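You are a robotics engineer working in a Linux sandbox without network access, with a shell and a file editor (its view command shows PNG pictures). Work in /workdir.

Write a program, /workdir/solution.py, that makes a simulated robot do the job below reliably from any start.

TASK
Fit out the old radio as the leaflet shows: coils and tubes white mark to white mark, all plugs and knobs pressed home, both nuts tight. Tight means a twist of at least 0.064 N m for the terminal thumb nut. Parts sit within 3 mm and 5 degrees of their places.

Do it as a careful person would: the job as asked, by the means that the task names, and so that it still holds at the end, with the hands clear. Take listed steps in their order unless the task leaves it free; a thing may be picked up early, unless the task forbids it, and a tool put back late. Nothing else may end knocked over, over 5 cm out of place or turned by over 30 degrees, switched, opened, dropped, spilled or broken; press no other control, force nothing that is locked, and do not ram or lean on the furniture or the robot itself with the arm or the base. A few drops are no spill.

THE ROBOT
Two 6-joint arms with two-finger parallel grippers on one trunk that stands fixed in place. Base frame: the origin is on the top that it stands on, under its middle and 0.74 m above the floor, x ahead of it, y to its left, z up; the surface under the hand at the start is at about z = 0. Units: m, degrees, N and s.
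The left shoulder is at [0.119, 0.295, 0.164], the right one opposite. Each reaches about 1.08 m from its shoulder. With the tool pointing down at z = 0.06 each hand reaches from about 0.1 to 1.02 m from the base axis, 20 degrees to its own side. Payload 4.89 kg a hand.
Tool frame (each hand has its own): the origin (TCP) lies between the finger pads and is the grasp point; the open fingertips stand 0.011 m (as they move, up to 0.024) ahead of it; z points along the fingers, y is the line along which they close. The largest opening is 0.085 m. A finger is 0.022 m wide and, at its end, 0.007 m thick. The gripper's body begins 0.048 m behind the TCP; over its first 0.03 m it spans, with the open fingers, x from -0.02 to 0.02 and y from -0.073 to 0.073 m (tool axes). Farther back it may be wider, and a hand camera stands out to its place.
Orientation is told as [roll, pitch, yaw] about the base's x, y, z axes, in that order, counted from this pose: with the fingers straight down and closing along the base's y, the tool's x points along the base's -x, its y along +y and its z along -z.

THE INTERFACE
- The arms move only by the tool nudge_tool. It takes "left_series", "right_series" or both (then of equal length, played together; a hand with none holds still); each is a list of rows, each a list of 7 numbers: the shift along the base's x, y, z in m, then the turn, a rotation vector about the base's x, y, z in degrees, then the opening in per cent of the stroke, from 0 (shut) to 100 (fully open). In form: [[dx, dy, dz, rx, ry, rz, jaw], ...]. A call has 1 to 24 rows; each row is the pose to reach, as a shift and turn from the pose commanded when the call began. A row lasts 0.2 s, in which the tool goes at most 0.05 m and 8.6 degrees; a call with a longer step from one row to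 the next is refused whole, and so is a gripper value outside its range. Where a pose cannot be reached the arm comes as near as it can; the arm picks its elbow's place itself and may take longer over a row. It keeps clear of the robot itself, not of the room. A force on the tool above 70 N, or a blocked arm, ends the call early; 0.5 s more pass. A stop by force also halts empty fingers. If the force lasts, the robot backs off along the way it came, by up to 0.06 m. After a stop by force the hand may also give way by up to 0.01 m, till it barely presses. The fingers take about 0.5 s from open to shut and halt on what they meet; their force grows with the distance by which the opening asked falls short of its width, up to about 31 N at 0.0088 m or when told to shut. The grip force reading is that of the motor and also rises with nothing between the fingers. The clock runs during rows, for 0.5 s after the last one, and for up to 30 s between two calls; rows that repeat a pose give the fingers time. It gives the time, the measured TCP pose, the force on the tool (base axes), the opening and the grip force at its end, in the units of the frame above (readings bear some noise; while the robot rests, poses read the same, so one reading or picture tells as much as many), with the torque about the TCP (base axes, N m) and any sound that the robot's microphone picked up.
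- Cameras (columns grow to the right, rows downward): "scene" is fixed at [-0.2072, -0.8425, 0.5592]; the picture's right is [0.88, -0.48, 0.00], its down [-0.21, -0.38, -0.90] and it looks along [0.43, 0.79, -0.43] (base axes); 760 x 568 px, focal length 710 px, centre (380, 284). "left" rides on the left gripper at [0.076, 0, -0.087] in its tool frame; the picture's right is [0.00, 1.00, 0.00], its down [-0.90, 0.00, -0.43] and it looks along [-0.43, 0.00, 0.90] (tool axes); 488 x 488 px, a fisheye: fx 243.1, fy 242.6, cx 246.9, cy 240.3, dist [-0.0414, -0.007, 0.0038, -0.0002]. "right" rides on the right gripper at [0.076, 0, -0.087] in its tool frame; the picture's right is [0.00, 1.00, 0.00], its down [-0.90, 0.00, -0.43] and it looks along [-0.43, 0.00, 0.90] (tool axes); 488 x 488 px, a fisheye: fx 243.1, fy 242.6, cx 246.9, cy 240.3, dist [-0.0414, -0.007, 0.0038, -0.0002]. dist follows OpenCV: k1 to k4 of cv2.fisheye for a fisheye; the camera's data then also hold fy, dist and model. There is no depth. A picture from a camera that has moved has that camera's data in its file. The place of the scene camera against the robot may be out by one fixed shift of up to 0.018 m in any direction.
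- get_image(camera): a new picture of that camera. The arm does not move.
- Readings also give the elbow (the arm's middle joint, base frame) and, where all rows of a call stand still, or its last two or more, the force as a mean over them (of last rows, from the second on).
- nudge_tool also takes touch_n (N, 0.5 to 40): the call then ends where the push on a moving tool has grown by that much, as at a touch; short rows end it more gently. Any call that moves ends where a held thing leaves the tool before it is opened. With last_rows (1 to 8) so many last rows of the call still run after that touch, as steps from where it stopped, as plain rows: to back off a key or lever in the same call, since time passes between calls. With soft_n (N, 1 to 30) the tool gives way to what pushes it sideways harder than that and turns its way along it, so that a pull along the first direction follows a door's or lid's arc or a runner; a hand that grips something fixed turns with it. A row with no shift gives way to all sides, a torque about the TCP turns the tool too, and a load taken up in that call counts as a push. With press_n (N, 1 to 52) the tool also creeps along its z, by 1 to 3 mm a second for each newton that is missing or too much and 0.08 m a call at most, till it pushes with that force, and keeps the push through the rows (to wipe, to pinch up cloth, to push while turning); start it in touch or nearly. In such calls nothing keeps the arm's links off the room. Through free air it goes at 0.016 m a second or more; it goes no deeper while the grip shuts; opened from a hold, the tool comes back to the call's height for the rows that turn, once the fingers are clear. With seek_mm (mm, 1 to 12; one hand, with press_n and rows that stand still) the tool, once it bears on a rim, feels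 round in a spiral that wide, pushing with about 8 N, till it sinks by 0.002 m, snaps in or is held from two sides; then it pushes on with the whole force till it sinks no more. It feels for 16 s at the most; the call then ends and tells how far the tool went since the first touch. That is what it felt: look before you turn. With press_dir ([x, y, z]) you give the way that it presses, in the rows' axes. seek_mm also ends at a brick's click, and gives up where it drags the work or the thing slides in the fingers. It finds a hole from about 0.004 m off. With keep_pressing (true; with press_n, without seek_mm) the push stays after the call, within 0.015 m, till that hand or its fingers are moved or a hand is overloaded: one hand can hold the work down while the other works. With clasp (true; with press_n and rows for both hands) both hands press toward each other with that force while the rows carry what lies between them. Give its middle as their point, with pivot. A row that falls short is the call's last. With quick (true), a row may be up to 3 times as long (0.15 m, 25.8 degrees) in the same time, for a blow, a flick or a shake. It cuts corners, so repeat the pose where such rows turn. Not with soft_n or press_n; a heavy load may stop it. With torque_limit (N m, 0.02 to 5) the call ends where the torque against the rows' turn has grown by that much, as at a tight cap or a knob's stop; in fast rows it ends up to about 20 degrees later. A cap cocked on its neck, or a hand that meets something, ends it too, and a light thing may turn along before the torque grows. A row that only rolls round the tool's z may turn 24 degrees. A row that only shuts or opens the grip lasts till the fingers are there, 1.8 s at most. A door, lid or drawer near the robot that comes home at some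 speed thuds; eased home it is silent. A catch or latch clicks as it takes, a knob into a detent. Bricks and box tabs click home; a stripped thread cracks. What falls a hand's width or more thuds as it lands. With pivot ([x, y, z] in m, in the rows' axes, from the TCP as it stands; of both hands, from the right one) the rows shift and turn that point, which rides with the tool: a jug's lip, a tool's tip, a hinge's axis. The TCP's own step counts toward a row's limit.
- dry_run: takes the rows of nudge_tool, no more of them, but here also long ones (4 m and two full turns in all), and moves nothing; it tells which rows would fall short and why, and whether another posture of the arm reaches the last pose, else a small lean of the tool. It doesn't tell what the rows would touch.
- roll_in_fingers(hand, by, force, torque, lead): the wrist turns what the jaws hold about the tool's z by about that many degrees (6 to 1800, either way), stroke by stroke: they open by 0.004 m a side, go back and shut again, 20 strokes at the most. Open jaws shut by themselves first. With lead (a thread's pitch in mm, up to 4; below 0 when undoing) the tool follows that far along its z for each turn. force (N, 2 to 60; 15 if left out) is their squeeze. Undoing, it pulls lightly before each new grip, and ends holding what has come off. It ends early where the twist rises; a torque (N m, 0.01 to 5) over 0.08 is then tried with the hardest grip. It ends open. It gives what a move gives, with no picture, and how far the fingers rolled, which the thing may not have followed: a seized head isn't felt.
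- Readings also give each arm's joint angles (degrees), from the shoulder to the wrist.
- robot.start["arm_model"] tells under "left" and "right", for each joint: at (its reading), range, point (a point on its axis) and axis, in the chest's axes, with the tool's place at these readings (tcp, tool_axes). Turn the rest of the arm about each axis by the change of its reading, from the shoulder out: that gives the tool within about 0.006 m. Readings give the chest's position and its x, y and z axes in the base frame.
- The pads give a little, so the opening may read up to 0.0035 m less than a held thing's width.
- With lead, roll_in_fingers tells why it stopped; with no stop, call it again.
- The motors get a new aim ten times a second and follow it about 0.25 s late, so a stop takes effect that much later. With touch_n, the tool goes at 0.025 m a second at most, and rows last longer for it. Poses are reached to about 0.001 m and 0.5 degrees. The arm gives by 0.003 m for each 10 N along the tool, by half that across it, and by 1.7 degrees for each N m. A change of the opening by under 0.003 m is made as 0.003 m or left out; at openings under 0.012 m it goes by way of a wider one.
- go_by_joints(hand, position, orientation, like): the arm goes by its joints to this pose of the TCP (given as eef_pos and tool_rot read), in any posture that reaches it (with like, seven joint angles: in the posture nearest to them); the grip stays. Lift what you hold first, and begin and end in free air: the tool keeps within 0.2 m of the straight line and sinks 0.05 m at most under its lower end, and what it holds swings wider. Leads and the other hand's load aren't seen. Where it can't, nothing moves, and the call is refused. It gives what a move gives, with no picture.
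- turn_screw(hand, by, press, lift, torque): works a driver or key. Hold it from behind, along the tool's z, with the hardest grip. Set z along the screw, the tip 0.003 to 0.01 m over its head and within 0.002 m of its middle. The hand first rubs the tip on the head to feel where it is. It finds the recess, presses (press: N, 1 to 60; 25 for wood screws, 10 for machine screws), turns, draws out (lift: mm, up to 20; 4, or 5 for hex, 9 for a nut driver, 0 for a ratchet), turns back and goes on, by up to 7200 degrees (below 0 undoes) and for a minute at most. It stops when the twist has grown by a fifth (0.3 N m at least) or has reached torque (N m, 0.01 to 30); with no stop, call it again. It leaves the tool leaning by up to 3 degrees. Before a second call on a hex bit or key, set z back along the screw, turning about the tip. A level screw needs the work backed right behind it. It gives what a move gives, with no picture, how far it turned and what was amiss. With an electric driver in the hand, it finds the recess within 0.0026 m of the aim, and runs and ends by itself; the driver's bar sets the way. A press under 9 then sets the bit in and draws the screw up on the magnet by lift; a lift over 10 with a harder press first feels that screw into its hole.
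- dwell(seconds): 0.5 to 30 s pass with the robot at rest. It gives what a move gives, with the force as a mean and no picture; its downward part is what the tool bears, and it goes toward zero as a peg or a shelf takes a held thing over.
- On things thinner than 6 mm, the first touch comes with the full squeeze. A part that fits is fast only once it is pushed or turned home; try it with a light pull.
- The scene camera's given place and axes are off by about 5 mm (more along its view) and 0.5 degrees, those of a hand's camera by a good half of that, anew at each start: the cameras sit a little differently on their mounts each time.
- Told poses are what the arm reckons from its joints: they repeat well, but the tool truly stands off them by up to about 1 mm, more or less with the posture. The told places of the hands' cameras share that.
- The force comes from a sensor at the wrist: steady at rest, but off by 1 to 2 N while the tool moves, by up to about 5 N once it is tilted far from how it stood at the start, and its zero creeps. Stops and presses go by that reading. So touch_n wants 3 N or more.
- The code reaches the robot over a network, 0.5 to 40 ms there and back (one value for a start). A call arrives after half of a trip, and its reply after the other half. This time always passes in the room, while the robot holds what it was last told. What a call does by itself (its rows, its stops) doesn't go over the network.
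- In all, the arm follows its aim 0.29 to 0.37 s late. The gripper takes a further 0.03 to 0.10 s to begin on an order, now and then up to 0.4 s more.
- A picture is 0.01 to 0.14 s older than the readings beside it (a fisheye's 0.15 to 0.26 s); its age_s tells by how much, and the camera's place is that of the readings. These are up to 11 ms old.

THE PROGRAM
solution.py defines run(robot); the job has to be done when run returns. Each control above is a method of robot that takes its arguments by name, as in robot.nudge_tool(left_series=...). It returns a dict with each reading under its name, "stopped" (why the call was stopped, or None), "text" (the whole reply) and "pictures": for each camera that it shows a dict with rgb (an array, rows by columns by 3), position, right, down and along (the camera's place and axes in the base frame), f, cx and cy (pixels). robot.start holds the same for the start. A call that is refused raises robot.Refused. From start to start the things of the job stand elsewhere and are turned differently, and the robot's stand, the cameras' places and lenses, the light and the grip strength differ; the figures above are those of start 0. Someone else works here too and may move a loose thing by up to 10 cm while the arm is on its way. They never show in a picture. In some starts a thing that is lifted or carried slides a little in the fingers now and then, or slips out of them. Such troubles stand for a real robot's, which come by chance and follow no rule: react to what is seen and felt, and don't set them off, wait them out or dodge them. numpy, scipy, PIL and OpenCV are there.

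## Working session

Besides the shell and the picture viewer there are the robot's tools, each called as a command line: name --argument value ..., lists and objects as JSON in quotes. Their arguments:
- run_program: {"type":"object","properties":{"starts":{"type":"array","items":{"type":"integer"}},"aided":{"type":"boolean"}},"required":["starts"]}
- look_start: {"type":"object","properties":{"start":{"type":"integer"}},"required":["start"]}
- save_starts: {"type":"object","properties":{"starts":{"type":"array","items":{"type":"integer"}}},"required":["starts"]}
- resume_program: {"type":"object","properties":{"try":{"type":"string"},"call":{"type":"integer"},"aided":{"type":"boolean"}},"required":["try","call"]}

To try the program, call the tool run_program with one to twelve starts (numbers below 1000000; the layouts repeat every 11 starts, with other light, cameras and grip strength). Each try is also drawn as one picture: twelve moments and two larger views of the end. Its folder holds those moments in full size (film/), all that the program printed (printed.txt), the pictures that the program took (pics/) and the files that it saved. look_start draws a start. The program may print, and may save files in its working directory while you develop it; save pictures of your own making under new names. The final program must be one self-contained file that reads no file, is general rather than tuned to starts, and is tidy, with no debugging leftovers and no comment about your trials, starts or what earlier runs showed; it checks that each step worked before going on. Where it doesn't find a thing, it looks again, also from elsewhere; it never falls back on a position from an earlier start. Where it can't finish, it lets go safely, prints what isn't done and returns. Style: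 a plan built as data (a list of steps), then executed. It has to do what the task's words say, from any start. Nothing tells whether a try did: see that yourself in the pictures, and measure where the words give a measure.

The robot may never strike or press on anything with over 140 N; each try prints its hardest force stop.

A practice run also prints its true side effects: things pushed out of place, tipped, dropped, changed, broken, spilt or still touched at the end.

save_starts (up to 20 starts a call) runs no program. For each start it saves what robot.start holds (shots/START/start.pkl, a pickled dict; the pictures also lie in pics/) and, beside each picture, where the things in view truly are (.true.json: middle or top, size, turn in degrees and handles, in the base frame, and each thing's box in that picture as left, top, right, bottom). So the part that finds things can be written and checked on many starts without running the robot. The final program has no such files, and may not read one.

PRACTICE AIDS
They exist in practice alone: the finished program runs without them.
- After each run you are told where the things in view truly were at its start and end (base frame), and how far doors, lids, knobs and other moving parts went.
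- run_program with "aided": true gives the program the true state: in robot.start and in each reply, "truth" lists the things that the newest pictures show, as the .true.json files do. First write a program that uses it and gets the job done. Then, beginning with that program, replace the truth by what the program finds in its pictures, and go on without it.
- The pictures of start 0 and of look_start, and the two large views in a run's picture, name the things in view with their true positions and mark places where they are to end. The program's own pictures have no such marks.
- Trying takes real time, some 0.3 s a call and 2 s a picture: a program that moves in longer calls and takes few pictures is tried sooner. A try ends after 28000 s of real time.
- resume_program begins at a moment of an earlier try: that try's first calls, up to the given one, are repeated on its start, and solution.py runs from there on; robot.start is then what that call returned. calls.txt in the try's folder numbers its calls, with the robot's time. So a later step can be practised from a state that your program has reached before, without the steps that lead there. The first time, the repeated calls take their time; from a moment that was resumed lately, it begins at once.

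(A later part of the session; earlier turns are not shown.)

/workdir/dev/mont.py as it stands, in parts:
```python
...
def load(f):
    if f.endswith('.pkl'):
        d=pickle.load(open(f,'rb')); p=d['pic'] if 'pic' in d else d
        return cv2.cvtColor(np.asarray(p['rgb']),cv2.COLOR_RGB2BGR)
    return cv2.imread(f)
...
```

```bash
nproc; cd /workdir; cat dev/mont.py dev/fake.py dev/refine.py dev/t_plug.py
```

```text
2
import sys,pickle,cv2,numpy as np
def load(f):
    if f.endswith('.pkl'):
        d=pickle.load(open(f,'rb')); p=d['pic'] if 'pic' in d else d
        return cv2.cvtColor(np.asarray(p['rgb']),cv2.COLOR_RGB2BGR)
    return cv2.imread(f)
def mont(ims,cols,out,scale=1):
    ims=[cv2.resize(i,None,fx=scale,fy=scale,interpolation=cv2.INTER_CUBIC) if scale!=1 else i for i in ims]
    h=max(i.shape[0] for i in ims); w=max(i.shape[1] for i in ims)
    ims=[cv2.copyMakeBorder(i,0,h-i.shape[0],0,w-i.shape[1],cv2.BORDER_CONSTANT) for i in ims]
    while len(ims)%cols: ims.append(np.zeros_like(ims[0]))
    cv2.imwrite(out,np.vstack([np.hstack(ims[i:i+cols]) for i in range(0,len(ims),cols)]))
if __name__=='__main__':
    out,cols,scale=sys.argv[1],int(sys.argv[2]),float(sys.argv[3])
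    mont([load(f) for f in sys.argv[4:]],cols,out,scale)
from dv import *
import json,re
KINDS={'green radio coil':GREEN_COIL,'red radio coil':RED_COIL,'detector tube':DETECTOR,'amplifier tube':AMPLIFIER,'tuning dial':TUNING_DIAL,'filament knob':FILAMENT_KNOB,'terminal thumb nut':THUMB_NUT}
class Fake:
    class Refused(Exception): pass
    def __init__(s,n):
        s.start=pickle.load(open(f'/workdir/shots/{n}/start.pkl','rb')); s.arms={h:Arm(h,s.start) for h in HANDS}; s.t=0; s.st=dict(s.start); s.log=[]
        s.T={h:pose(s.start[h+'_eef_pos'],Rotation.from_euler('xyz',s.start[h+'_tool_rot'],degrees=True).as_matrix()@DOWN) for h in HANDS}; s.width={h:0 for h in HANDS}
    def nudge_tool(s,**kw):
        for h in HANDS:
            rows=kw.get(h+'_series')
            if not rows: continue
            assert len(rows)<=24
            base=prev=s.T[h]
            for r in rows:
                T=pose(base[:3,3]+r[:3],turn(r[3:6])@base[:3,:3]); d,a=apart(prev,T)
                rollonly=d<1e-3 and angle_between(prev[:3,2],T[:3,2])<0.2
                assert d<=0.05 and a<=(24 if rollonly else 8.6),(d,a)
                q=s.arms[h].solve(T); assert q is not None
                prev=T; s.t+=max(0.2,d/0.025 if 'touch_n' in kw else 0)
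            s.T[h]=T; s.st[h+'_eef_pos']=T[:3,3].tolist(); s.st[h+'_tool_rot']=Rotation.from_matrix(T[:3,:3]@DOWN).as_euler('xyz',degrees=True).tolist()
            s.st[h+'_joint angles']=np.insert(q,2,0).tolist(); s.st[h+'_finger_gap']=max(r[6]/100*0.085,s.width[h])
        s.t+=0.5; s.st['time_s']=s.t; s.st['stopped']=None; return dict(s.st)
def truth(n):
    T={}
    for f in glob.glob(f'/workdir/shots/{n}/pics/*.true.json'):
        for t in json.load(open(f))['things']: T[t['name'],tuple(t['centre'])]=t
    return list(T.values())
exec(open('/workdir/dev/x_truth.py').read())
"""offline: refine shape parameters + poses + mounts by Gauss-Newton on edges"""
from dv import *
def refine(build,P,S,obs,mounts,reaches=(4,3,2,2,1.5,1.5),verbose=True,show=()):
    """P: dict of values, S: dict of sigmas. obs: list of (view, fn(P)->rel 4x4 (object in camera)). build(P,tag)->shape"""
    keys=[k for k in S if S[k]>0]; P0=dict(P); P=dict(P)
    for reach in reaches:
        J=[];O=[];W=[]
        shapes={}
        def sh(Q,k,tag):
            if (k,tag) not in shapes: shapes[k,tag]=build(Q,tag)
            return shapes[k,tag]
        for v,fn,tag in obs:
            rel=fn(P); eye=inverse(rel)[:3,3]; s=sh(P,None,tag); L=s.lines(eye)
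            ok=np.isfinite(L[:,0]); L2=np.nan_to_num(L); ok&=unblocked(L2[:,:3],eye,s.bodies); ok&=v.sees(apply(rel,L2[:,:3]))
            if ok.sum()<3: continue
            loc=apply(rel,L[ok,:3]); n,o,w=find_edges(v,loc,L[ok,3:6]@rel[:3,:3].T,L[ok,6],reach); px=v.pixels(loc)
            j=np.zeros((ok.sum(),len(keys)))
            for i,k in enumerate(keys):
                Q=dict(P); Q[k]+=1e-3
                r2=fn(Q); s2=sh(Q,k,tag) if not k.startswith('_') else s
                if k.startswith('_') and np.allclose(r2,rel,atol=1e-12): continue
                M=s2.lines(eye) if not k.startswith('_') else L
                if len(M)!=len(L): continue
                j[:,i]=np.nan_to_num(((v.pixels(apply(r2,M[ok,:3]))-px)*n).sum(-1)/1e-3*S[k])
            J.append(j);O.append(o);W.append(w)
        J=np.vstack(J);O=np.concatenate(O);W=np.concatenate(W)
        cur=np.array([(P[k]-P0[k])/S[k] for k in keys]); step=np.zeros(len(keys))
        for width in (1,0.7,0.5,0.4,0.4,0.4):
            t=W/(1+((O-J@step)/(width*reach))**2)**2/reach
            H=J.T@(J*t[:,None])+np.eye(len(keys)); step=np.linalg.solve(H,J.T@(t*O)-cur)
        for k,s in zip(keys,step): P[k]+=s*S[k]
        r=O-J@step
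        if verbose: print('reach',reach,'n',len(O),'support',np.mean(W*np.exp(-0.5*(r/0.8)**2)).round(3),'mad',np.median(abs(r[W>0.5])).round(3))
    sd=np.sqrt(np.diag(np.linalg.inv(H)))*[S[k] for k in keys]
    print('  '.join(f'{k}={P[k]:.2f}±{e:.2f}' for k,e in zip(keys,sd) if not k.startswith('_') or k[1:-1] in show))
    return P
def six(P,name): return pose(np.array([P['_'+name+k] for k in 'xyz'])/1000,turn([P['_'+name+k] for k in 'abc']))
def addsix(P,S,name,sp,sr,init=None):
    sp=np.broadcast_to(sp,3); sr=np.broadcast_to(sr,3)
    for i,k in enumerate('xyzabc'):
        P['_'+name+k]=0.0 if init is None else init[i]; S['_'+name+k]=[*sp,*sr][i]
from refine import *
PR=pickle.load(open('/workdir/dev/Pradio.pkl','rb')); m={h:CAMERA_MOUNT@six(PR,h) for h in HANDS}
def build(P,tag):
    g=type('g',(),P)
    if tag=='coil':
        body=Turned([(0,g.cb),(g.c1,g.cb),(g.c1,g.cw),(g.c2,g.cw),(g.c2,g.cb),(g.c3,g.cb),(g.c3,g.cf),(g.c4,g.cf)],spacing=3.1); r=g.cb
        rings=[body.ring(0,g.cb,28),body.ring(g.c1,g.cw,28),body.ring(g.c2,g.cw,28),body.ring(g.c3,g.cf,28),body.ring(g.c4,g.cf,28)]
    else:
        body=Turned([(0,g.tb),(g.t1,g.tb),(g.t1,g.tn),(34,g.r34),(g.t2,g.r44),(52,g.r52),(60,g.r60),(66,g.r66),(72,g.r72),(78,g.r78),(84,g.r84),(89,g.r89),(g.t3,0)],spacing=3.1); r=g.tb
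        rings=[body.ring(0,g.tb,28),body.ring(g.t1,g.tb,28),body.ring(g.t2,g.r44,28)]
    pins=[Turned([(-g.pl,g.pt),(-g.pl+2.5,pr),(0,pr)],(u*g.pp,w*g.pp),spacing=2.1) for u,pr in ((1,g.p1),(-1,g.p2)) for w in (-1,1)]
    a,b=[np.array([r+0.2,s*g.mw,0])*MM for s in (1,-1)]; lo,hi=Z*g.m0*MM,Z*g.m1*MM
    mark=[stretch(a+lo,a+hi,7),stretch(a+hi,b+hi,2),stretch(b+hi,b+lo,7)]
    return Shape([body]+pins,edge_rows(rings),edge_rows(mark,1))
P=dict(cb=15.7,c1=23,cw=16.5,c2=58,c3=62,cf=18,c4=65,tb=15.2,t1=24,tn=12,r34=13.5,t2=44,r44=15.5,r52=17.3,r60=18.4,r66=18.4,r72=16,r78=11.5,r84=11,r89=7,t3=91,pl=14,pt=0.8,pp=5.66,p1=1.9,p2=1.5,mw=2.7,m0=1,m1=16.5)
S={k:0.7 for k in P}; S.update(pp=0.01,pt=0.3)
if __name__=='__main__':
  ims=[]
  for tag,kind in (('red','coil'),('det','tube')):
    vs=[loadview(f'/workdir/runs/006_start6/{tag}_{n}.pkl',m) for n in ('spin0','spin1','spin2','spin3')]
    B=other(vs[0].hand); inB=pickle.load(open(f'/workdir/runs/006_start6/{tag}_heldB.pkl','rb'))['part']
    sh=build(P,kind); res=[]
    for roll in range(0,360,15):
        t=time.time()
        T,s,c=fit(sh,spun(inB,roll),vs,[0.002,0.002,0.003,3,3,8],carrier=B,camera_sigma=[0.0007]*3+[0.1]*3)
        res.append((s,roll,T)); d=inverse(inB)@T
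        print(tag,roll,round(s,3),(d[:3,3]*1000).round(1),d[:2,2]*57.3,round(heading(d[:3,0]),1),c[:3]*1000,round(time.time()-t,2))
    T=max(res,key=lambda r:r[0])[2]; pickle.dump(T,open(f'in_{tag}.pkl','wb'))
    for v in vs: ims.append(draw(v,[(sh,T)],carrier=B,scale=4,half=55))
  mont(ims,4,'/workdir/pics/m2.png')
```

run_program --starts '[13,14,15,16,17,18,19,20,21]' --aided true

```text
start 13: the program ran to its end; ended at 128 s after 82 calls; force stops 0; side effects: none; picture: runs/010_start13/film.png
truly, at the start (base frame, m): breadboard radio middle [0.216, -0.018, 0.033], turned 89.0 degrees; green radio coil middle [0.43, 0.388, 0.017], turned -41.0 degrees; red radio coil middle [0.41, 0.235, 0.017], turned 58.0 degrees; detector tube middle [0.209, 0.453, 0.017], turned 176.0 degrees; amplifier tube middle [0.079, 0.272, 0.017], turned 101.0 degrees; amplifier tube middle [0.382, 0.115, 0.017], turned -17.0 degrees; amplifier tube middle [0.312, 0.42, 0.017], turned -57.0 degrees; tuning dial middle [0.052, -0.223, 0.013], turned 142.0 degrees; tuning dial middle [0.481, -0.28, 0.013], turned 139.0 degrees; filament knob middle [0.361, -0.079, 0.013], turned -78.0 degrees; terminal thumb nut middle [0.426, -0.122, 0.006], turned 148.0 degrees; terminal thumb nut middle [0.14, -0.275, 0.006], turned 175.0 degrees; leaflet middle [0.583, 0.008, 0.133], turned -89.0 degrees; tube holder middle [0.283, 0.305, 0.01], turned -90.0 degrees
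truly, at the end (base frame, m): breadboard radio middle [0.216, -0.018, 0.033], turned 89.0 degrees; green radio coil middle [0.43, 0.388, 0.017], turned -41.0 degrees; red radio coil middle [0.41, 0.235, 0.017], turned 58.0 degrees; amplifier tube middle [0.382, 0.115, 0.017], turned -17.0 degrees; amplifier tube middle [0.312, 0.42, 0.017], turned -57.0 degrees; tuning dial middle [0.052, -0.223, 0.013], turned 142.0 degrees; tuning dial middle [0.481, -0.28, 0.013], turned 139.0 degrees; filament knob middle [0.361, -0.079, 0.013], turned -78.0 degrees; terminal thumb nut middle [0.426, -0.122, 0.006], turned 148.0 degrees; terminal thumb nut middle [0.14, -0.275, 0.006], turned 175.0 degrees; leaflet middle [0.583, 0.008, 0.133], turned -89.0 degrees; tube holder middle [0.283, 0.305, 0.01], turned -90.0 degrees
t arm fell short of its aim
LAG (np.float64(0.016367446699534334), np.float64(1.1045359626749076)) 85]
right_eef_pos: [0.057, 0.2614, 0.1003]
right_tool_rot: [0.0, -1.9, 9.9]
right_force: [-0.1, 0.1, 0.0]
right_wrist_torque: [0.0, -0.03, 0.0]
right_finger_gap: 0.0853
right_grip_force: 0.0
right_joint angles: [79.6, 31.4, 0.0, 86.9, 118.9, 91.8, 69.6]
right_elbow: [0.0931, -0.2013, 0.527]
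right hand out of reach, approached as far as the arm can: row 22 (row 22: the arm would meet the other arm; short by 0.017 m and 1.0 degrees)
right joints allow a turn about the tool's z of: [60.0, -230.0]
chest position: [-0.0002, 0.0, 0.164]
chest axes: [[1.0, 0.0, 0.0], [0.0, 1.0, 0.0], [0.0, 0.0, 1.0]]
LAG2 (np.float64(0.016749437125190694), np.float64(1.1045359626749076))
amplifier tube the right arm fell short of its aim
LAG (np.float64(0.01006963286740579), np.float64(1.1045359626749087)) 5]
right_eef_pos: [0.0574, 0.2614, 0.1004]
right_tool_rot: [0.0, -1.9, 9.9]
right_force: [-0.5, 0.0, -0.2]
right_wrist_torque: [0.02, -0.08, 0.0]
right_finger_gap: 0.0853
right_grip_force: 0.1
right_joint angles: [79.5, 31.4, 0.0, 86.9, 119.0, 91.8, 69.6]
right_elbow: [0.0931, -0.2013, 0.527]
right hand out of reach, approached as far as the arm can: row 2 (row 2: the arm would meet the other arm; short by 0.008 m and 1.0 degrees)
right joints allow a turn about the tool's z of: [60.0, -230.0]
chest position: [-0.0002, 0.0, 0.164]
chest axes: [[1.0, 0.0, 0.0], [0.0, 1.0, 0.0], [0.0, 0.0, 1.0]]
LAG2 (np.float64(0.01006963286740579), np.float64(1.1045359626749087))
amplifier tube the right arm fell short of its aim
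LAG (np.float64(0.01257597376273423), np.float64(1.1045359626749043)) 5]
right_eef_pos: [0.0574, 0.2614, 0.1004]
right_tool_rot: [0.0, -1.9, 9.9]
right_force: [-0.3, 0.0, -0.1]
right_wrist_torque: [0.01, -0.05, 0.0]
right_finger_gap: 0.0853
right_grip_force: 0.0
right_joint angles: [79.5, 31.4, 0.0, 86.9, 119.0, 91.8, 69.6]
right_elbow: [0.0931, -0.2013, 0.527]
right hand out of reach, approached as far as the arm can: row 1 (row 1: the arm would meet the other arm; short by 0.003 m and 0.0 degrees)
right joints allow a turn about the tool's z of: [60.0, -230.0]
chest position: [-0.0002, 0.0, 0.164]
chest axes: [[1.0, 0.0, 0.0], [0.0, 1.0, 0.0], [0.0, 0.0, 1.0]]
LAG2 (np.float64(0.01257597376273423), np.float64(1.1045359626749043))
amplifier tube the right arm fell short of its aim
no grasp amplifier tube [0.04123038 0.26465833 0.01565637]
wall 276.184588432312 sim 128.4

start 14: the program ran to its end; ended at 115 s after 78 calls; force stops 0; side effects: none; picture: runs/010_start14/film.png
truly, at the start (base frame, m): breadboard radio middle [0.4, -0.011, 0.033], turned 84.0 degrees; green radio coil middle [0.243, 0.133, 0.017], turned -141.0 degrees; red radio coil middle [0.166, 0.138, 0.017], turned 85.0 degrees; detector tube middle [0.492, 0.244, 0.017], turned 149.0 degrees; amplifier tube middle [0.303, 0.38, 0.017], turned -102.0 degrees; amplifier tube middle [0.473, 0.382, 0.017], turned 94.0 degrees; amplifier tube middle [0.172, 0.273, 0.017], turned 20.0 degrees; tuning dial middle [0.184, -0.025, 0.013], turned -80.0 degrees; tuning dial middle [0.232, -0.352, 0.013], turned 158.0 degrees; filament knob middle [0.505, -0.375, 0.013], turned 30.0 degrees; terminal thumb nut middle [0.36, -0.298, 0.006], turned -128.0 degrees; terminal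 thumb nut middle [0.079, -0.301, 0.006], turned 107.0 degrees; leaflet middle [0.631, -0.053, 0.133], turned -90.0 degrees; tube holder middle [0.333, 0.255, 0.01], turned -90.0 degrees
truly, at the end (base frame, m): breadboard radio middle [0.4, -0.011, 0.033], turned 84.0 degrees; green radio coil middle [0.243, 0.133, 0.017], turned -141.0 degrees; red radio coil middle [0.166, 0.138, 0.017], turned 85.0 degrees; detector tube middle [0.492, 0.244, 0.017], turned 149.0 degrees; amplifier tube middle [0.303, 0.38, 0.017], turned -102.0 degrees; amplifier tube middle [0.473, 0.382, 0.017], turned 94.0 degrees; amplifier tube middle [0.172, 0.273, 0.017], turned 20.0 degrees; tuning dial middle [0.184, -0.025, 0.013], turned -80.0 degrees; tuning dial middle [0.232, -0.352, 0.013], turned 158.0 degrees; filament knob middle [0.505, -0.375, 0.013], turned 30.0 degrees; terminal thumb nut middle [0.36, -0.298, 0.006], turned -128.0 degrees; terminal thumb nut middle [0.079, -0.301, 0.006], turned 107.0 degrees; leaflet middle [0.631, -0.053, 0.133], turned -90.0 degrees; tube holder middle [0.333, 0.255, 0.01], turned -90.0 degrees; large clock wheel middle [0.333, -0.754, 0.028], turned -90.0 degrees
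1
thumb nut the left arm finds no free way to [ 0.079 -0.301  0.091]
LAG (np.float64(0.028437123623882888), np.float64(5.300942639606342)) 5081]
left hand out of reach, approached as far as the arm can: row 20 (row 20: the arm would meet the other arm; short by 0.008 m and 1.0 degrees)
right_eef_pos: [0.1248, 0.0355, 0.5433]
right_tool_rot: [0.0, 0.1, 86.3]
right_force: [0.6, 0.4, 0.0]
right_wrist_torque: [-0.03, 0.1, 0.01]
right_finger_gap: 0.0851
right_grip_force: 0.0
right_joint angles: [65.0, 0.2, 0.0, 59.7, 59.8, 90.0, -21.4]
right_elbow: [0.0538, -0.4163, 0.5888]
left joints allow a turn about the tool's z of: [0.0, -10.0]
chest position: [0.0001, -0.0, 0.1642]
chest axes: [[1.0, 0.0, 0.0], [0.0, 1.0, 0.0], [0.0, 0.0, 1.0]]
LAG2 (np.float64(0.0282720710242458), np.float64(5.300942639606342))
thumb nut the left arm fell short of its aim
LAG (np.float64(0.0282720710242458), np.float64(20.30024372199312)) 0.508]
left hand out of reach, approached as far as the arm can: row 1 (row 1: the arm would meet the other arm; short by 0.003 m and 3.0 degrees)
right_eef_pos: [0.1248, 0.0355, 0.5434]
right_tool_rot: [0.0, 0.1, 86.3]
right_force: [0.6, 0.3, -0.1]
right_wrist_torque: [-0.02, 0.1, 0.02]
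right_finger_gap: 0.0851
right_grip_force: 0.0
right_joint angles: [65.0, 0.2, 0.0, 59.7, 59.8, 90.0, -21.4]
right_elbow: [0.0538, -0.4163, 0.5888]
left joints allow a turn about the tool's z of: [0.0, -10.0]
chest position: [0.0001, -0.0, 0.1642]
chest axes: [[1.0, 0.0, 0.0], [0.0, 1.0, 0.0], [0.0, 0.0, 1.0]]
LAG2 (np.float64(0.02827896744932528), np.float64(20.30024372199312))
thumb nut the left arm fell short of its aim
LAG (np.float64(0.028272071024245782), np.float64(34.80013923353167)) 0.508]
left hand out of reach, approached as far as the arm can: row 2 (row 2: the arm would meet the other arm; short by 0.006 m and 8.0 degrees)
right_eef_pos: [0.1248, 0.0355, 0.5433]
right_tool_rot: [0.0, 0.1, 86.3]
right_force: [0.5, 0.3, 0.3]
right_wrist_torque: [-0.03, 0.09, 0.01]
right_finger_gap: 0.0851
right_grip_force: 0.0
right_joint angles: [65.0, 0.2, 0.0, 59.7, 59.8, 90.0, -21.4]
right_elbow: [0.0538, -0.4163, 0.5888]
left joints allow a turn about the tool's z of: [0.0, -10.0]
chest position: [0.0001, -0.0, 0.1642]
chest axes: [[1.0, 0.0, 0.0], [0.0, 1.0, 0.0], [0.0, 0.0, 1.0]]
LAG2 (np.float64(0.028272071024245782), np.float64(34.80013923353167))
thumb nut the left arm fell short of its aim
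no grasp thumb nut [ 0.079 -0.301  0.   ]
wall 248.4368109703064 sim 114.7

start 15: the program ran to its end; ended at 104 s after 73 calls; force stops 0; side effects: none; picture: runs/010_start15/film.png
truly, at the start (base frame, m): breadboard radio middle [0.404, 0.049, 0.033], turned 92.0 degrees; red radio coil middle [0.294, 0.484, 0.017], turned -49.0 degrees; detector tube middle [0.469, 0.476, 0.017], turned 159.0 degrees; amplifier tube middle [0.234, 0.107, 0.017], turned 36.0 degrees; amplifier tube middle [0.332, 0.267, 0.017], turned 62.0 degrees; amplifier tube middle [0.273, 0.185, 0.017], turned -24.0 degrees; tuning dial middle [0.221, -0.108, 0.013], turned 108.0 degrees; tuning dial middle [0.191, -0.317, 0.013], turned -95.0 degrees; filament knob middle [0.255, -0.002, 0.013], turned 5.0 degrees; terminal thumb nut middle [0.442, -0.393, 0.006], turned 132.0 degrees; terminal thumb nut middle [0.465, -0.321, 0.006], turned -17.0 degrees; leaflet middle [0.615, 0.038, 0.133], turned -90.0 degrees; tube holder middle [0.333, 0.355, 0.01], turned -90.0 degrees
truly, at the end (base frame, m): breadboard radio middle [0.404, 0.049, 0.033], turned 92.0 degrees; green radio coil middle [0.079, 0.216, 0.017], turned 29.0 degrees; detector tube middle [0.469, 0.476, 0.017], turned 159.0 degrees; amplifier tube middle [0.332, 0.267, 0.017], turned 62.0 degrees; tuning dial middle [0.221, -0.108, 0.013], turned 108.0 degrees; tuning dial middle [0.191, -0.317, 0.013], turned -95.0 degrees; filament knob middle [0.255, -0.002, 0.013], turned 5.0 degrees; terminal thumb nut middle [0.442, -0.393, 0.006], turned 132.0 degrees; terminal thumb nut middle [0.465, -0.321, 0.006], turned -17.0 degrees; wheel peg board middle [0.333, -0.73, 0.01], turned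 -90.0 degrees
wall 127.00517010688782 sim 50.5
red coil the left arm finds no free way to [0.307 0.495 0.092]
red coil the left arm finds no free way to [0.307 0.495 0.092]
red coil the left arm finds no free way to [0.307 0.496 0.097]
red coil the left arm finds no free way to [0.307 0.495 0.092]
no grasp red coil [0.31349736 0.50094879 0.01609785]
wall 248.42775177955627 sim 103.7

start 16: the program crashed; ended at 8 s after 7 calls; force stops 0; side effects: none; picture: runs/010_start16/film.png
truly, at the start (base frame, m): breadboard radio middle [0.263, -0.09, 0.033], turned -90.0 degrees; green radio coil middle [0.379, 0.36, 0.017], turned -161.0 degrees; red radio coil middle [0.142, 0.162, 0.017], turned 176.0 degrees; detector tube middle [0.11, -0.011, 0.017], turned 168.0 degrees; amplifier tube middle [0.486, 0.171, 0.017], turned 96.0 degrees; amplifier tube middle [0.313, 0.121, 0.017], turned 107.0 degrees; amplifier tube middle [0.223, 0.378, 0.017], turned 2.0 degrees; tuning dial middle [0.238, -0.529, 0.013], turned 101.0 degrees; tuning dial middle [0.338, -0.341, 0.013], turned 58.0 degrees; filament knob middle [0.396, -0.076, 0.013], turned -166.0 degrees; terminal thumb nut middle [0.36, -0.445, 0.006], turned -81.0 degrees; terminal thumb nut middle [0.124, -0.192, 0.006], turned 20.0 degrees; leaflet middle [0.551, -0.136, 0.133], turned -88.0 degrees
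truly, at the end (base frame, m): breadboard radio middle [0.263, -0.09, 0.033], turned -90.0 degrees; green radio coil middle [0.379, 0.36, 0.017], turned -161.0 degrees; red radio coil middle [0.142, 0.162, 0.017], turned 176.0 degrees; detector tube middle [0.11, -0.011, 0.017], turned 168.0 degrees; amplifier tube middle [0.486, 0.171, 0.017], turned 96.0 degrees; amplifier tube middle [0.313, 0.121, 0.017], turned 107.0 degrees; amplifier tube middle [0.223, 0.378, 0.017], turned 2.0 degrees; tuning dial middle [0.238, -0.529, 0.013], turned 101.0 degrees; tuning dial middle [0.338, -0.341, 0.013], turned 58.0 degrees; filament knob middle [0.396, -0.076, 0.013], turned -166.0 degrees; terminal thumb nut middle [0.36, -0.445, 0.006], turned -81.0 degrees; terminal thumb nut middle [0.124, -0.192, 0.006], turned 20.0 degrees; leaflet middle [0.551, -0.136, 0.133], turned -88.0 degrees; tube holder middle [0.283, 0.205, 0.01], turned -90.0 degrees
Traceback (most recent call last):
  File "solution.py", line 1001, in run
    b.travel(h,T); shot(h,f'sur_{h}_{i}')
    ~~~~~~~~^^^^^
  File "solution.py", line 513, in travel
    self.drive(hand, way)
    ~~~~~~~~~~^^^^^^^^^^^
  File "solution.py", line 472, in drive
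    raise Trouble(f"the {hand} arm was {stopped}")
<run_path>.Trouble: the left arm was stopped in row 9 (left hand): the arm was blocked (forearm on something outside); the commanded pose is now the measured one

start 17: the program ran to its end; ended at 91 s after 74 calls; force stops 0; side effects: none; picture: runs/010_start17/film.png
truly, at the start (base frame, m): breadboard radio middle [0.288, 0.026, 0.033], turned -88.0 degrees; green radio coil middle [0.136, 0.286, 0.017], turned 155.0 degrees; red radio coil middle [0.429, 0.171, 0.017], turned 152.0 degrees; detector tube middle [0.428, 0.067, 0.017], turned 169.0 degrees; amplifier tube middle [0.344, 0.477, 0.017], turned 119.0 degrees; amplifier tube middle [0.485, 0.403, 0.017], turned -39.0 degrees; amplifier tube middle [0.444, 0.284, 0.017], turned -41.0 degrees; tuning dial middle [0.234, -0.389, 0.013], turned -70.0 degrees; tuning dial middle [0.407, -0.354, 0.013], turned 8.0 degrees; filament knob middle [0.474, -0.23, 0.013], turned 29.0 degrees; terminal thumb nut middle [0.486, -0.06, 0.006], turned 106.0 degrees; terminal thumb nut middle [0.395, -0.201, 0.006], turned 85.0 degrees; tube holder middle [0.333, 0.355, 0.01], turned -90.0 degrees; leaflet middle [0.62, 0.066, 0.133], turned -89.0 degrees
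truly, at the end (base frame, m): breadboard radio middle [0.288, 0.026, 0.033], turned -88.0 degrees; green radio coil middle [0.136, 0.286, 0.017], turned 155.0 degrees; red radio coil middle [0.429, 0.171, 0.017], turned 152.0 degrees; detector tube middle [0.428, 0.067, 0.017], turned 169.0 degrees; amplifier tube middle [0.344, 0.477, 0.017], turned 119.0 degrees; amplifier tube middle [0.485, 0.403, 0.017], turned -39.0 degrees; amplifier tube middle [0.444, 0.284, 0.017], turned -41.0 degrees; tuning dial middle [0.234, -0.389, 0.013], turned -70.0 degrees; tuning dial middle [0.407, -0.354, 0.013], turned 8.0 degrees; filament knob middle [0.474, -0.23, 0.013], turned 29.0 degrees; terminal thumb nut middle [0.486, -0.06, 0.006], turned 106.0 degrees; terminal thumb nut middle [0.395, -0.201, 0.006], turned 85.0 degrees; large clock wheel middle [0.333, -0.654, 0.028], turned -90.0 degrees; wheel peg board middle [0.333, -0.73, 0.01], turned -90.0 degrees; leaflet middle [0.62, 0.066, 0.133], turned -89.0 degrees; escape wheel middle [0.333, -0.806, 0.032], turned -90.0 degrees
wall 121.70692777633667 sim 47.3
LAG (np.float64(0.015677451378715453), np.float64(1.8262262532849696)) ut of reach, approached as far as the arm can: row 9 (row 9: the arm would meet the robot's body; short by 0.016 m and 2.0 degrees)
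right_eef_pos: [0.2351, -0.0981, 0.3899]
right_tool_rot: [-0.1, 0.0, 82.9]
right_force: [0.1, 0.2, 0.7]
right_wrist_torque: [0.0, 0.01, -0.02]
right_finger_gap: 0.0853
right_grip_force: 0.0
right_joint angles: [40.1, -20.0, 0.0, 99.9, 80.0, 90.1, -42.8]
right_elbow: [-0.0559, -0.5081, 0.5631]
left joints allow a turn about the tool's z of: [260.0, -80.0]
chest position: [0.0001, 0.0002, 0.1641]
chest axes: [[1.0, 0.0001, 0.0], [-0.0001, 1.0, 0.0], [0.0, 0.0, 1.0]]
LAG2 (np.float64(0.015747474293032214), np.float64(1.866185805469053))
green coil the left arm fell short of its aim
wall 223.2693691253662 sim 90.6

start 18: the program ran to its end; ended at 105 s after 76 calls; force stops 0; side effects: none; picture: runs/010_start18/film.png
truly, at the start (base frame, m): breadboard radio middle [0.215, -0.075, 0.033], turned -100.0 degrees; green radio coil middle [0.536, 0.332, 0.017], turned 79.0 degrees; red radio coil middle [0.114, 0.19, 0.017], turned 55.0 degrees; detector tube middle [0.431, -0.005, 0.017], turned 154.0 degrees; amplifier tube middle [0.178, 0.35, 0.017], turned -37.0 degrees; amplifier tube middle [0.406, 0.11, 0.017], turned -123.0 degrees; amplifier tube middle [0.294, 0.366, 0.02], turned 37.0 degrees; tuning dial middle [0.197, -0.325, 0.013], turned 179.0 degrees; tuning dial middle [0.441, -0.242, 0.013], turned -48.0 degrees; filament knob middle [0.436, -0.116, 0.013], turned -96.0 degrees; terminal thumb nut middle [0.363, -0.338, 0.006], turned 149.0 degrees; terminal thumb nut middle [0.356, -0.463, 0.006], turned 60.0 degrees; leaflet middle [0.622, -0.04, 0.133], turned -90.0 degrees; tube holder middle [0.333, 0.255, 0.01], turned -90.0 degrees
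truly, at the end (base frame, m): breadboard radio middle [0.215, -0.075, 0.033], turned -100.0 degrees; green radio coil middle [0.536, 0.332, 0.017], turned 79.0 degrees; red radio coil middle [0.114, 0.19, 0.017], turned 55.0 degrees; detector tube middle [0.431, -0.005, 0.017], turned 154.0 degrees; amplifier tube middle [0.178, 0.35, 0.017], turned -37.0 degrees; amplifier tube middle [0.406, 0.11, 0.017], turned -123.0 degrees; amplifier tube middle [0.294, 0.366, 0.02], turned 37.0 degrees; tuning dial middle [0.197, -0.325, 0.013], turned 179.0 degrees; tuning dial middle [0.441, -0.242, 0.013], turned -48.0 degrees; filament knob middle [0.436, -0.116, 0.013], turned -96.0 degrees; terminal thumb nut middle [0.363, -0.338, 0.006], turned 149.0 degrees; terminal thumb nut middle [0.356, -0.463, 0.006], turned 60.0 degrees; wheel peg board middle [0.333, -0.83, 0.01], turned -90.0 degrees
wall 115.813063621521 sim 45.6
wall 238.7587330341339 sim 104.6

start 19: the program ran to its end; ended at 98 s after 76 calls; force stops 0; side effects: none; picture: runs/010_start19/film.png
truly, at the start (base frame, m): breadboard radio middle [0.278, -0.077, 0.033], turned -29.0 degrees; green radio coil middle [0.451, 0.187, 0.017], turned -23.0 degrees; red radio coil middle [0.179, 0.271, 0.017], turned 29.0 degrees; detector tube middle [0.318, 0.153, 0.021], turned -131.0 degrees; amplifier tube middle [0.243, 0.361, 0.017], turned -66.0 degrees; amplifier tube middle [0.462, 0.403, 0.017], turned 45.0 degrees; amplifier tube middle [0.194, 0.14, 0.017], turned 141.0 degrees; tuning dial middle [0.359, -0.348, 0.013], turned -90.0 degrees; tuning dial middle [0.172, -0.344, 0.013], turned -126.0 degrees; filament knob middle [0.265, -0.523, 0.013], turned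 130.0 degrees; terminal thumb nut middle [0.562, -0.356, 0.006], turned -19.0 degrees; terminal thumb nut middle [0.449, -0.377, 0.006], turned -174.0 degrees; leaflet middle [0.626, 0.067, 0.133], turned -91.0 degrees; tube holder middle [0.333, 0.255, 0.01], turned -90.0 degrees
truly, at the end (base frame, m): breadboard radio middle [0.278, -0.077, 0.033], turned -29.0 degrees; red radio coil middle [0.179, 0.271, 0.017], turned 29.0 degrees; amplifier tube middle [0.243, 0.361, 0.017], turned -66.0 degrees; amplifier tube middle [0.194, 0.14, 0.017], turned 141.0 degrees; tuning dial middle [0.359, -0.348, 0.013], turned -90.0 degrees; tuning dial middle [0.172, -0.344, 0.013], turned -126.0 degrees; filament knob middle [0.265, -0.523, 0.013], turned 130.0 degrees; terminal thumb nut middle [0.562, -0.356, 0.006], turned -19.0 degrees; terminal thumb nut middle [0.449, -0.377, 0.006], turned -174.0 degrees; hour wheel middle [0.261, -0.754, 0.021], turned -90.0 degrees; large clock wheel middle [0.333, -0.754, 0.028], turned -90.0 degrees; mainspring barrel middle [0.261, -0.83, 0.024], turned -90.0 degrees; wheel peg board middle [0.333, -0.83, 0.01], turned -90.0 degrees; leaflet middle [0.626, 0.067, 0.133], turned -91.0 degrees; copper clock wheel middle [0.261, -0.906, 0.029], turned -90.0 degrees; escape wheel middle [0.333, -0.906, 0.032], turned -90.0 degrees
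wall 120.32546806335449 sim 46.0
LAG (np.float64(0.008697700845625855), np.float64(4.001249297170125)) eft hand out of reach, approached as far as the arm can: row 7 (row 7: the arm would meet the other arm; short by 0.009 m and 4.0 degrees)
right_eef_pos: [0.5004, -0.1628, 0.3465]
right_tool_rot: [0.0, -0.1, 67.2]
right_force: [-0.5, -0.1, -0.1]
right_wrist_torque: [0.01, -0.06, -0.02]
right_finger_gap: 0.0851
right_grip_force: 0.0
right_joint angles: [15.0, -0.1, 0.0, 90.1, 90.1, 89.9, -52.2]
right_elbow: [0.058, -0.413, 0.5891]
left joints allow a turn about the tool's z of: [20.0, 0.0]
chest position: [-0.0001, -0.0001, 0.1639]
chest axes: [[1.0, 0.0, 0.0], [0.0, 1.0, 0.0], [0.0, 0.0, 1.0]]
LAG2 (np.float64(0.008695976080923939), np.float64(4.002585415125405))
LAG (np.float64(0.008936339485017618), np.float64(4.10626470434036)) finger_gap: 0.0851
left_grip_force: 0.1
left_joint angles: [64.2, -1.0, 0.0, 90.5, 89.7, 89.9, -101.4]
left_elbow: [0.05, 0.424, 0.5891]
right_eef_pos: [0.5004, -0.1627, 0.3465]
right_tool_rot: [0.0, -0.1, 67.2]
right_force: [-0.5, 0.1, 0.1]
right_wrist_torque: [-0.02, -0.06, -0.02]
right_finger_gap: 0.0851
right_grip_force: 0.0
right_joint angles: [15.0, -0.1, 0.0, 90.1, 90.1, 89.9, -52.2]
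right_elbow: [0.058, -0.413, 0.5891]
left joints allow a turn about the tool's z of: [70.0, -270.0]
chest position: [-0.0001, -0.0001, 0.1639]
chest axes: [[1.0, 0.0, 0.0], [0.0, 1.0, 0.0], [0.0, 0.0, 1.0]]
LAG2 (np.float64(0.008772938622455468), np.float64(4.001249297170107))
LAG (np.float64(0.008894792361111814), np.float64(4.002410991136828)) t_finger_gap: 0.0851
left_grip_force: 0.0
left_joint angles: [39.0, -0.4, 0.0, 89.8, 89.3, 89.9, -98.2]
left_elbow: [0.053, 0.4159, 0.5888]
right_eef_pos: [0.562, -0.3561, 0.0905]
right_tool_rot: [0.0, -0.1, 60.1]
right_force: [0.5, 0.0, -0.3]
right_wrist_torque: [0.0, 0.09, 0.0]
right_finger_gap: 0.0851
right_grip_force: 0.1
right_joint angles: [-8.1, 11.4, 0.0, 117.9, 129.3, 89.9, -68.2]
right_elbow: [0.1439, -0.425, 0.5808]
left joints allow a turn about the tool's z of: [70.0, -270.0]
chest position: [-0.0001, -0.0001, 0.1639]
chest axes: [[1.0, 0.0, 0.0], [0.0, 1.0, 0.0], [0.0, 0.0, 1.0]]
LAG2 (np.float64(0.008609331336850599), np.float64(4.002585415125374))
wall 242.54400300979614 sim 98.1

start 20: the program ran to its end; ended at 101 s after 73 calls; force stops 0; side effects: none; picture: runs/010_start20/film.png
truly, at the start (base frame, m): breadboard radio middle [0.311, -0.05, 0.033], turned -92.0 degrees; green radio coil middle [0.482, 0.14, 0.017], turned 98.0 degrees; red radio coil middle [0.546, 0.331, 0.017], turned -100.0 degrees; detector tube middle [0.299, 0.407, 0.017], turned -58.0 degrees; amplifier tube middle [0.175, 0.361, 0.017], turned -67.0 degrees; amplifier tube middle [0.083, 0.168, 0.017], turned 95.0 degrees; amplifier tube middle [0.497, 0.243, 0.017], turned 124.0 degrees; tuning dial middle [0.559, -0.321, 0.013], turned -177.0 degrees; tuning dial middle [0.468, -0.162,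 0.013], turned -176.0 degrees; terminal thumb nut middle [0.445, -0.047, 0.006], turned 10.0 degrees; terminal thumb nut middle [0.326, -0.326, 0.006], turned -23.0 degrees; leaflet middle [0.632, -0.03, 0.133], turned -90.0 degrees; tube holder middle [0.333, 0.255, 0.01], turned -90.0 degrees
truly, at the end (base frame, m): breadboard radio middle [0.311, -0.05, 0.033], turned -92.0 degrees; green radio coil middle [0.482, 0.14, 0.017], turned 98.0 degrees; red radio coil middle [0.546, 0.331, 0.017], turned -100.0 degrees; detector tube middle [0.299, 0.407, 0.017], turned -58.0 degrees; amplifier tube middle [0.175, 0.361, 0.017], turned -67.0 degrees; amplifier tube middle [0.083, 0.168, 0.017], turned 95.0 degrees; amplifier tube middle [0.497, 0.243, 0.017], turned 124.0 degrees; tuning dial middle [0.559, -0.321, 0.013], turned -177.0 degrees; tuning dial middle [0.468, -0.162, 0.013], turned -176.0 degrees; filament knob middle [0.099, -0.259, 0.013], turned -124.0 degrees; terminal thumb nut middle [0.445, -0.047, 0.006], turned 10.0 degrees; terminal thumb nut middle [0.326, -0.326, 0.006], turned -23.0 degrees; leaflet middle [0.632, -0.03, 0.133], turned -90.0 degrees; tube holder middle [0.333, 0.255, 0.01], turned -90.0 degrees
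wall 112.04867959022522 sim 45.7
wall 224.01123070716858 sim 101.2

start 21: the program ran to its end; ended at 116 s after 79 calls; force stops 0; side effects: none; picture: runs/010_start21/film.png
truly, at the start (base frame, m): breadboard radio middle [0.311, -0.028, 0.033], turned -91.0 degrees; green radio coil middle [0.127, 0.127, 0.017], turned 122.0 degrees; red radio coil middle [0.518, 0.189, 0.017], turned -22.0 degrees; detector tube middle [0.457, 0.107, 0.017], turned 85.0 degrees; amplifier tube middle [0.433, 0.417, 0.017], turned 124.0 degrees; amplifier tube middle [0.386, 0.426, 0.017], turned -46.0 degrees; amplifier tube middle [0.086, 0.265, 0.017], turned -54.0 degrees; tuning dial middle [0.4, -0.438, 0.013], turned 61.0 degrees; tuning dial middle [0.21, -0.407, 0.013], turned -129.0 degrees; filament knob middle [0.461, -0.197, 0.013], turned -63.0 degrees; terminal thumb nut middle [0.347, -0.352, 0.006], turned -173.0 degrees; terminal thumb nut middle [0.323, -0.284, 0.006], turned 19.0 degrees; leaflet middle [0.622, -0.04, 0.133], turned -90.0 degrees; tube holder middle [0.333, 0.255, 0.01], turned -90.0 degrees
truly, at the end (base frame, m): breadboard radio middle [0.311, -0.028, 0.033], turned -91.0 degrees; red radio coil middle [0.518, 0.189, 0.017], turned -22.0 degrees; detector tube middle [0.457, 0.107, 0.017], turned 85.0 degrees; amplifier tube middle [0.433, 0.417, 0.017], turned 124.0 degrees; amplifier tube middle [0.386, 0.426, 0.017], turned -46.0 degrees; amplifier tube middle [0.086, 0.265, 0.017], turned -54.0 degrees; tuning dial middle [0.4, -0.438, 0.013], turned 61.0 degrees; tuning dial middle [0.21, -0.407, 0.013], turned -129.0 degrees; filament knob middle [0.461, -0.197, 0.013], turned -63.0 degrees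; terminal thumb nut middle [0.347, -0.352, 0.006], turned -173.0 degrees; terminal thumb nut middle [0.323, -0.284, 0.006], turned 19.0 degrees; tube holder middle [0.333, 0.255, 0.01], turned -90.0 degrees; leaflet middle [0.622, -0.04, 0.133], turned -90.0 degrees; wheel peg board middle [0.333, -0.83, 0.01], turned -90.0 degrees
wall 112.4434380531311 sim 45.8
wall 251.56730675697327 sim 115.6
```

```bash
cd /workdir; ls runs runs/009_start11
```

```text
runs:
002_start1
003_start0
004_start0
005_start6
006_start6
007_start6
008_start6
009_start11
009_start12
010_start13
010_start14
010_start15
010_start16
010_start17
010_start18
010_start19
010_start20
010_start21

runs/009_start11:
cal_left_0.pkl
cal_left_1.pkl
cal_left_2.pkl
cal_right_0.pkl
cal_right_1.pkl
cal_right_2.pkl
calls.txt
film
film.png
hov_0.pkl
hov_1.pkl
hov_10.pkl
hov_2.pkl
hov_3.pkl
hov_4.pkl
hov_5.pkl
hov_6.pkl
hov_8.pkl
pics
printed.txt
solution.py
start_left.pkl
start_right.pkl
sur_left_0.pkl
sur_left_1.pkl
sur_left_2.pkl
sur_left_3.pkl
sur_right_0.pkl
sur_right_1.pkl
sur_right_2.pkl
sur_right_3.pkl
```

View /workdir/runs/010_start16/film.png

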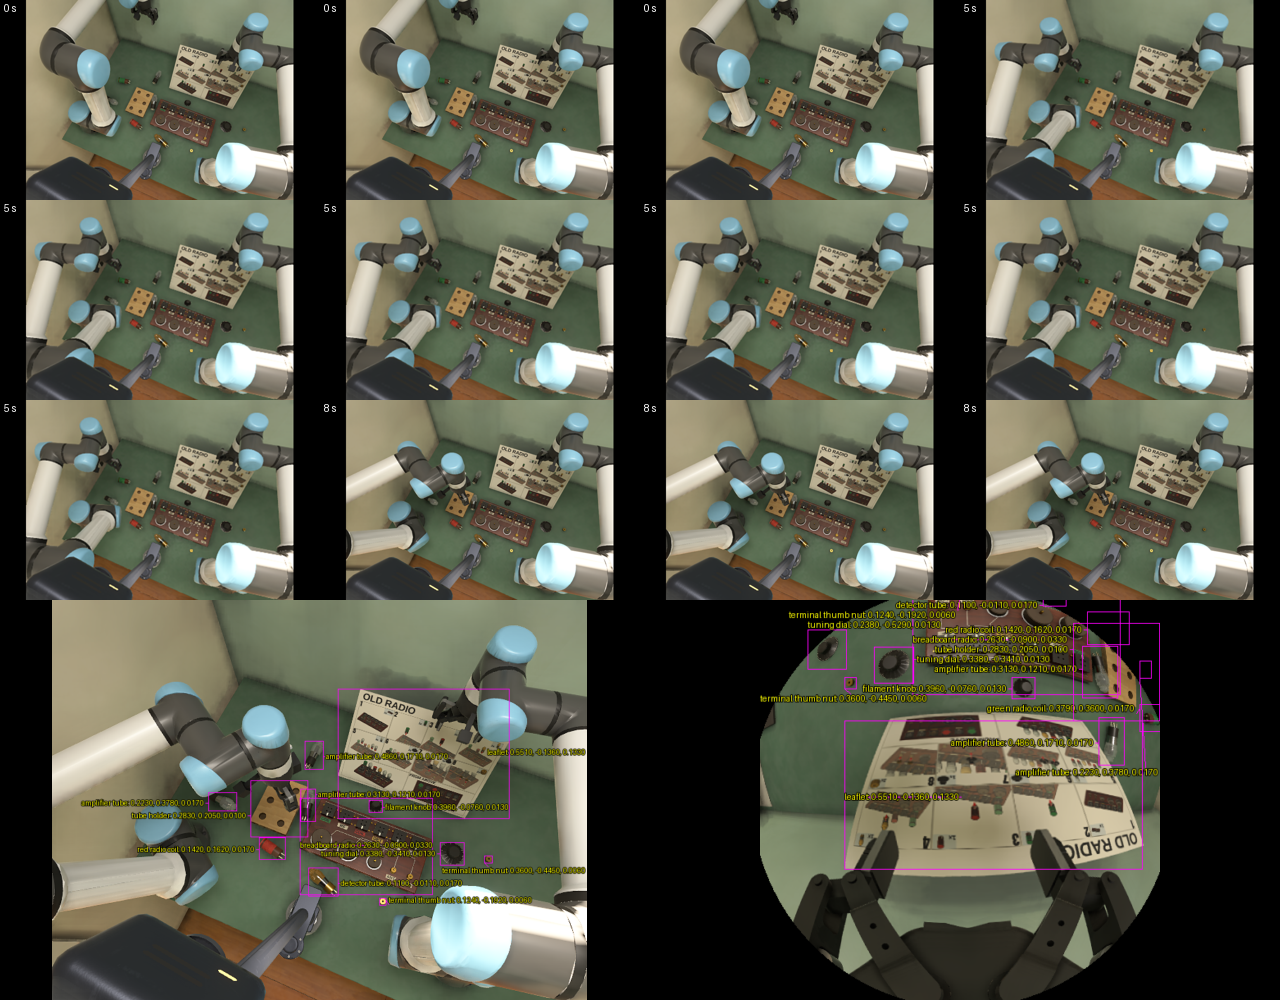

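```bash
cd /workdir; cat runs/010_start16/calls.txt | cut -c1-400; ls runs/010_start16 runs/010_start16/film runs/010_start16/pics
```

```text
1 1.9 s nudge_tool
2 2.6 s nudge_tool
3 2.7 s get_image
4 4.7 s nudge_tool
5 5.5 s nudge_tool
6 5.5 s get_image
7 7.8 s nudge_tool
runs/010_start16:
calls.txt
film
film.png
pics
printed.txt
solution.py
start_left.pkl
start_right.pkl
sur_left_0.pkl
sur_left_1.pkl

runs/010_start16/film:
00_0s.png
01_0s.png
02_0s.png
03_5s.png
04_5s.png
05_5s.png
06_5s.png
07_5s.png
08_5s.png
09_8s.png
10_8s.png
11_8s.png

runs/010_start16/pics:
000_left.json
000_left.png
000_right.json
000_right.png
000_scene.json
000_scene.png
003_left.json
003_left.png
007_left.json
007_left.png
```

```bash
cd /workdir; cat runs/010_start16/pics/007_left.json; cat runs/010_start16/printed.txt | head; cat > dev/t_blk.py <<'E'
from fake import *
import json
j=json.load(open('/workdir/runs/010_start16/pics/007_left.json'))
print(j)
E
cd dev; python3 t_blk.py; python3 mont.py ../pics/m.png 3 1 ../runs/010_start16/film/11_8s.png ../runs/010_start16/pics/000_scene.png ../runs/010_start16/pics/007_left.png ../runs/010_start16/sur_left_0.pkl ../runs/010_start16/sur_left_1.pkl ../runs/010_start16/start_left.pkl
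```

```text
{"position": [0.2402, 0.3606, 0.3721], "right": [0.0003, 1.0, -0.0003], "down": [0.9025, -0.0001, 0.4305], "along": [0.4305, -0.0005, -0.9025], "f": 243.1, "cx": 246.9, "cy": 240.3, "fy": 242.6, "dist": [-0.0414, -0.007, 0.0038, -0.0002], "model": "fisheye", "age_s": 0.214}Traceback (most recent call last):
  File "<frozen runpy>", line 203, in _run_module_as_main
  File "<frozen runpy>", line 88, in _run_code
  File "solution.py", line 1001, in run
    b.travel(h,T); shot(h,f'sur_{h}_{i}')
    ~~~~~~~~^^^^^
  File "solution.py", line 513, in travel
    self.drive(hand, way)
{'position': [0.2402, 0.3606, 0.3721], 'right': [0.0003, 1.0, -0.0003], 'down': [0.9025, -0.0001, 0.4305], 'along': [0.4305, -0.0005, -0.9025], 'f': 243.1, 'cx': 246.9, 'cy': 240.3, 'fy': 242.6, 'dist': [-0.0414, -0.007, 0.0038, -0.0002], 'model': 'fisheye', 'age_s': 0.214}
```

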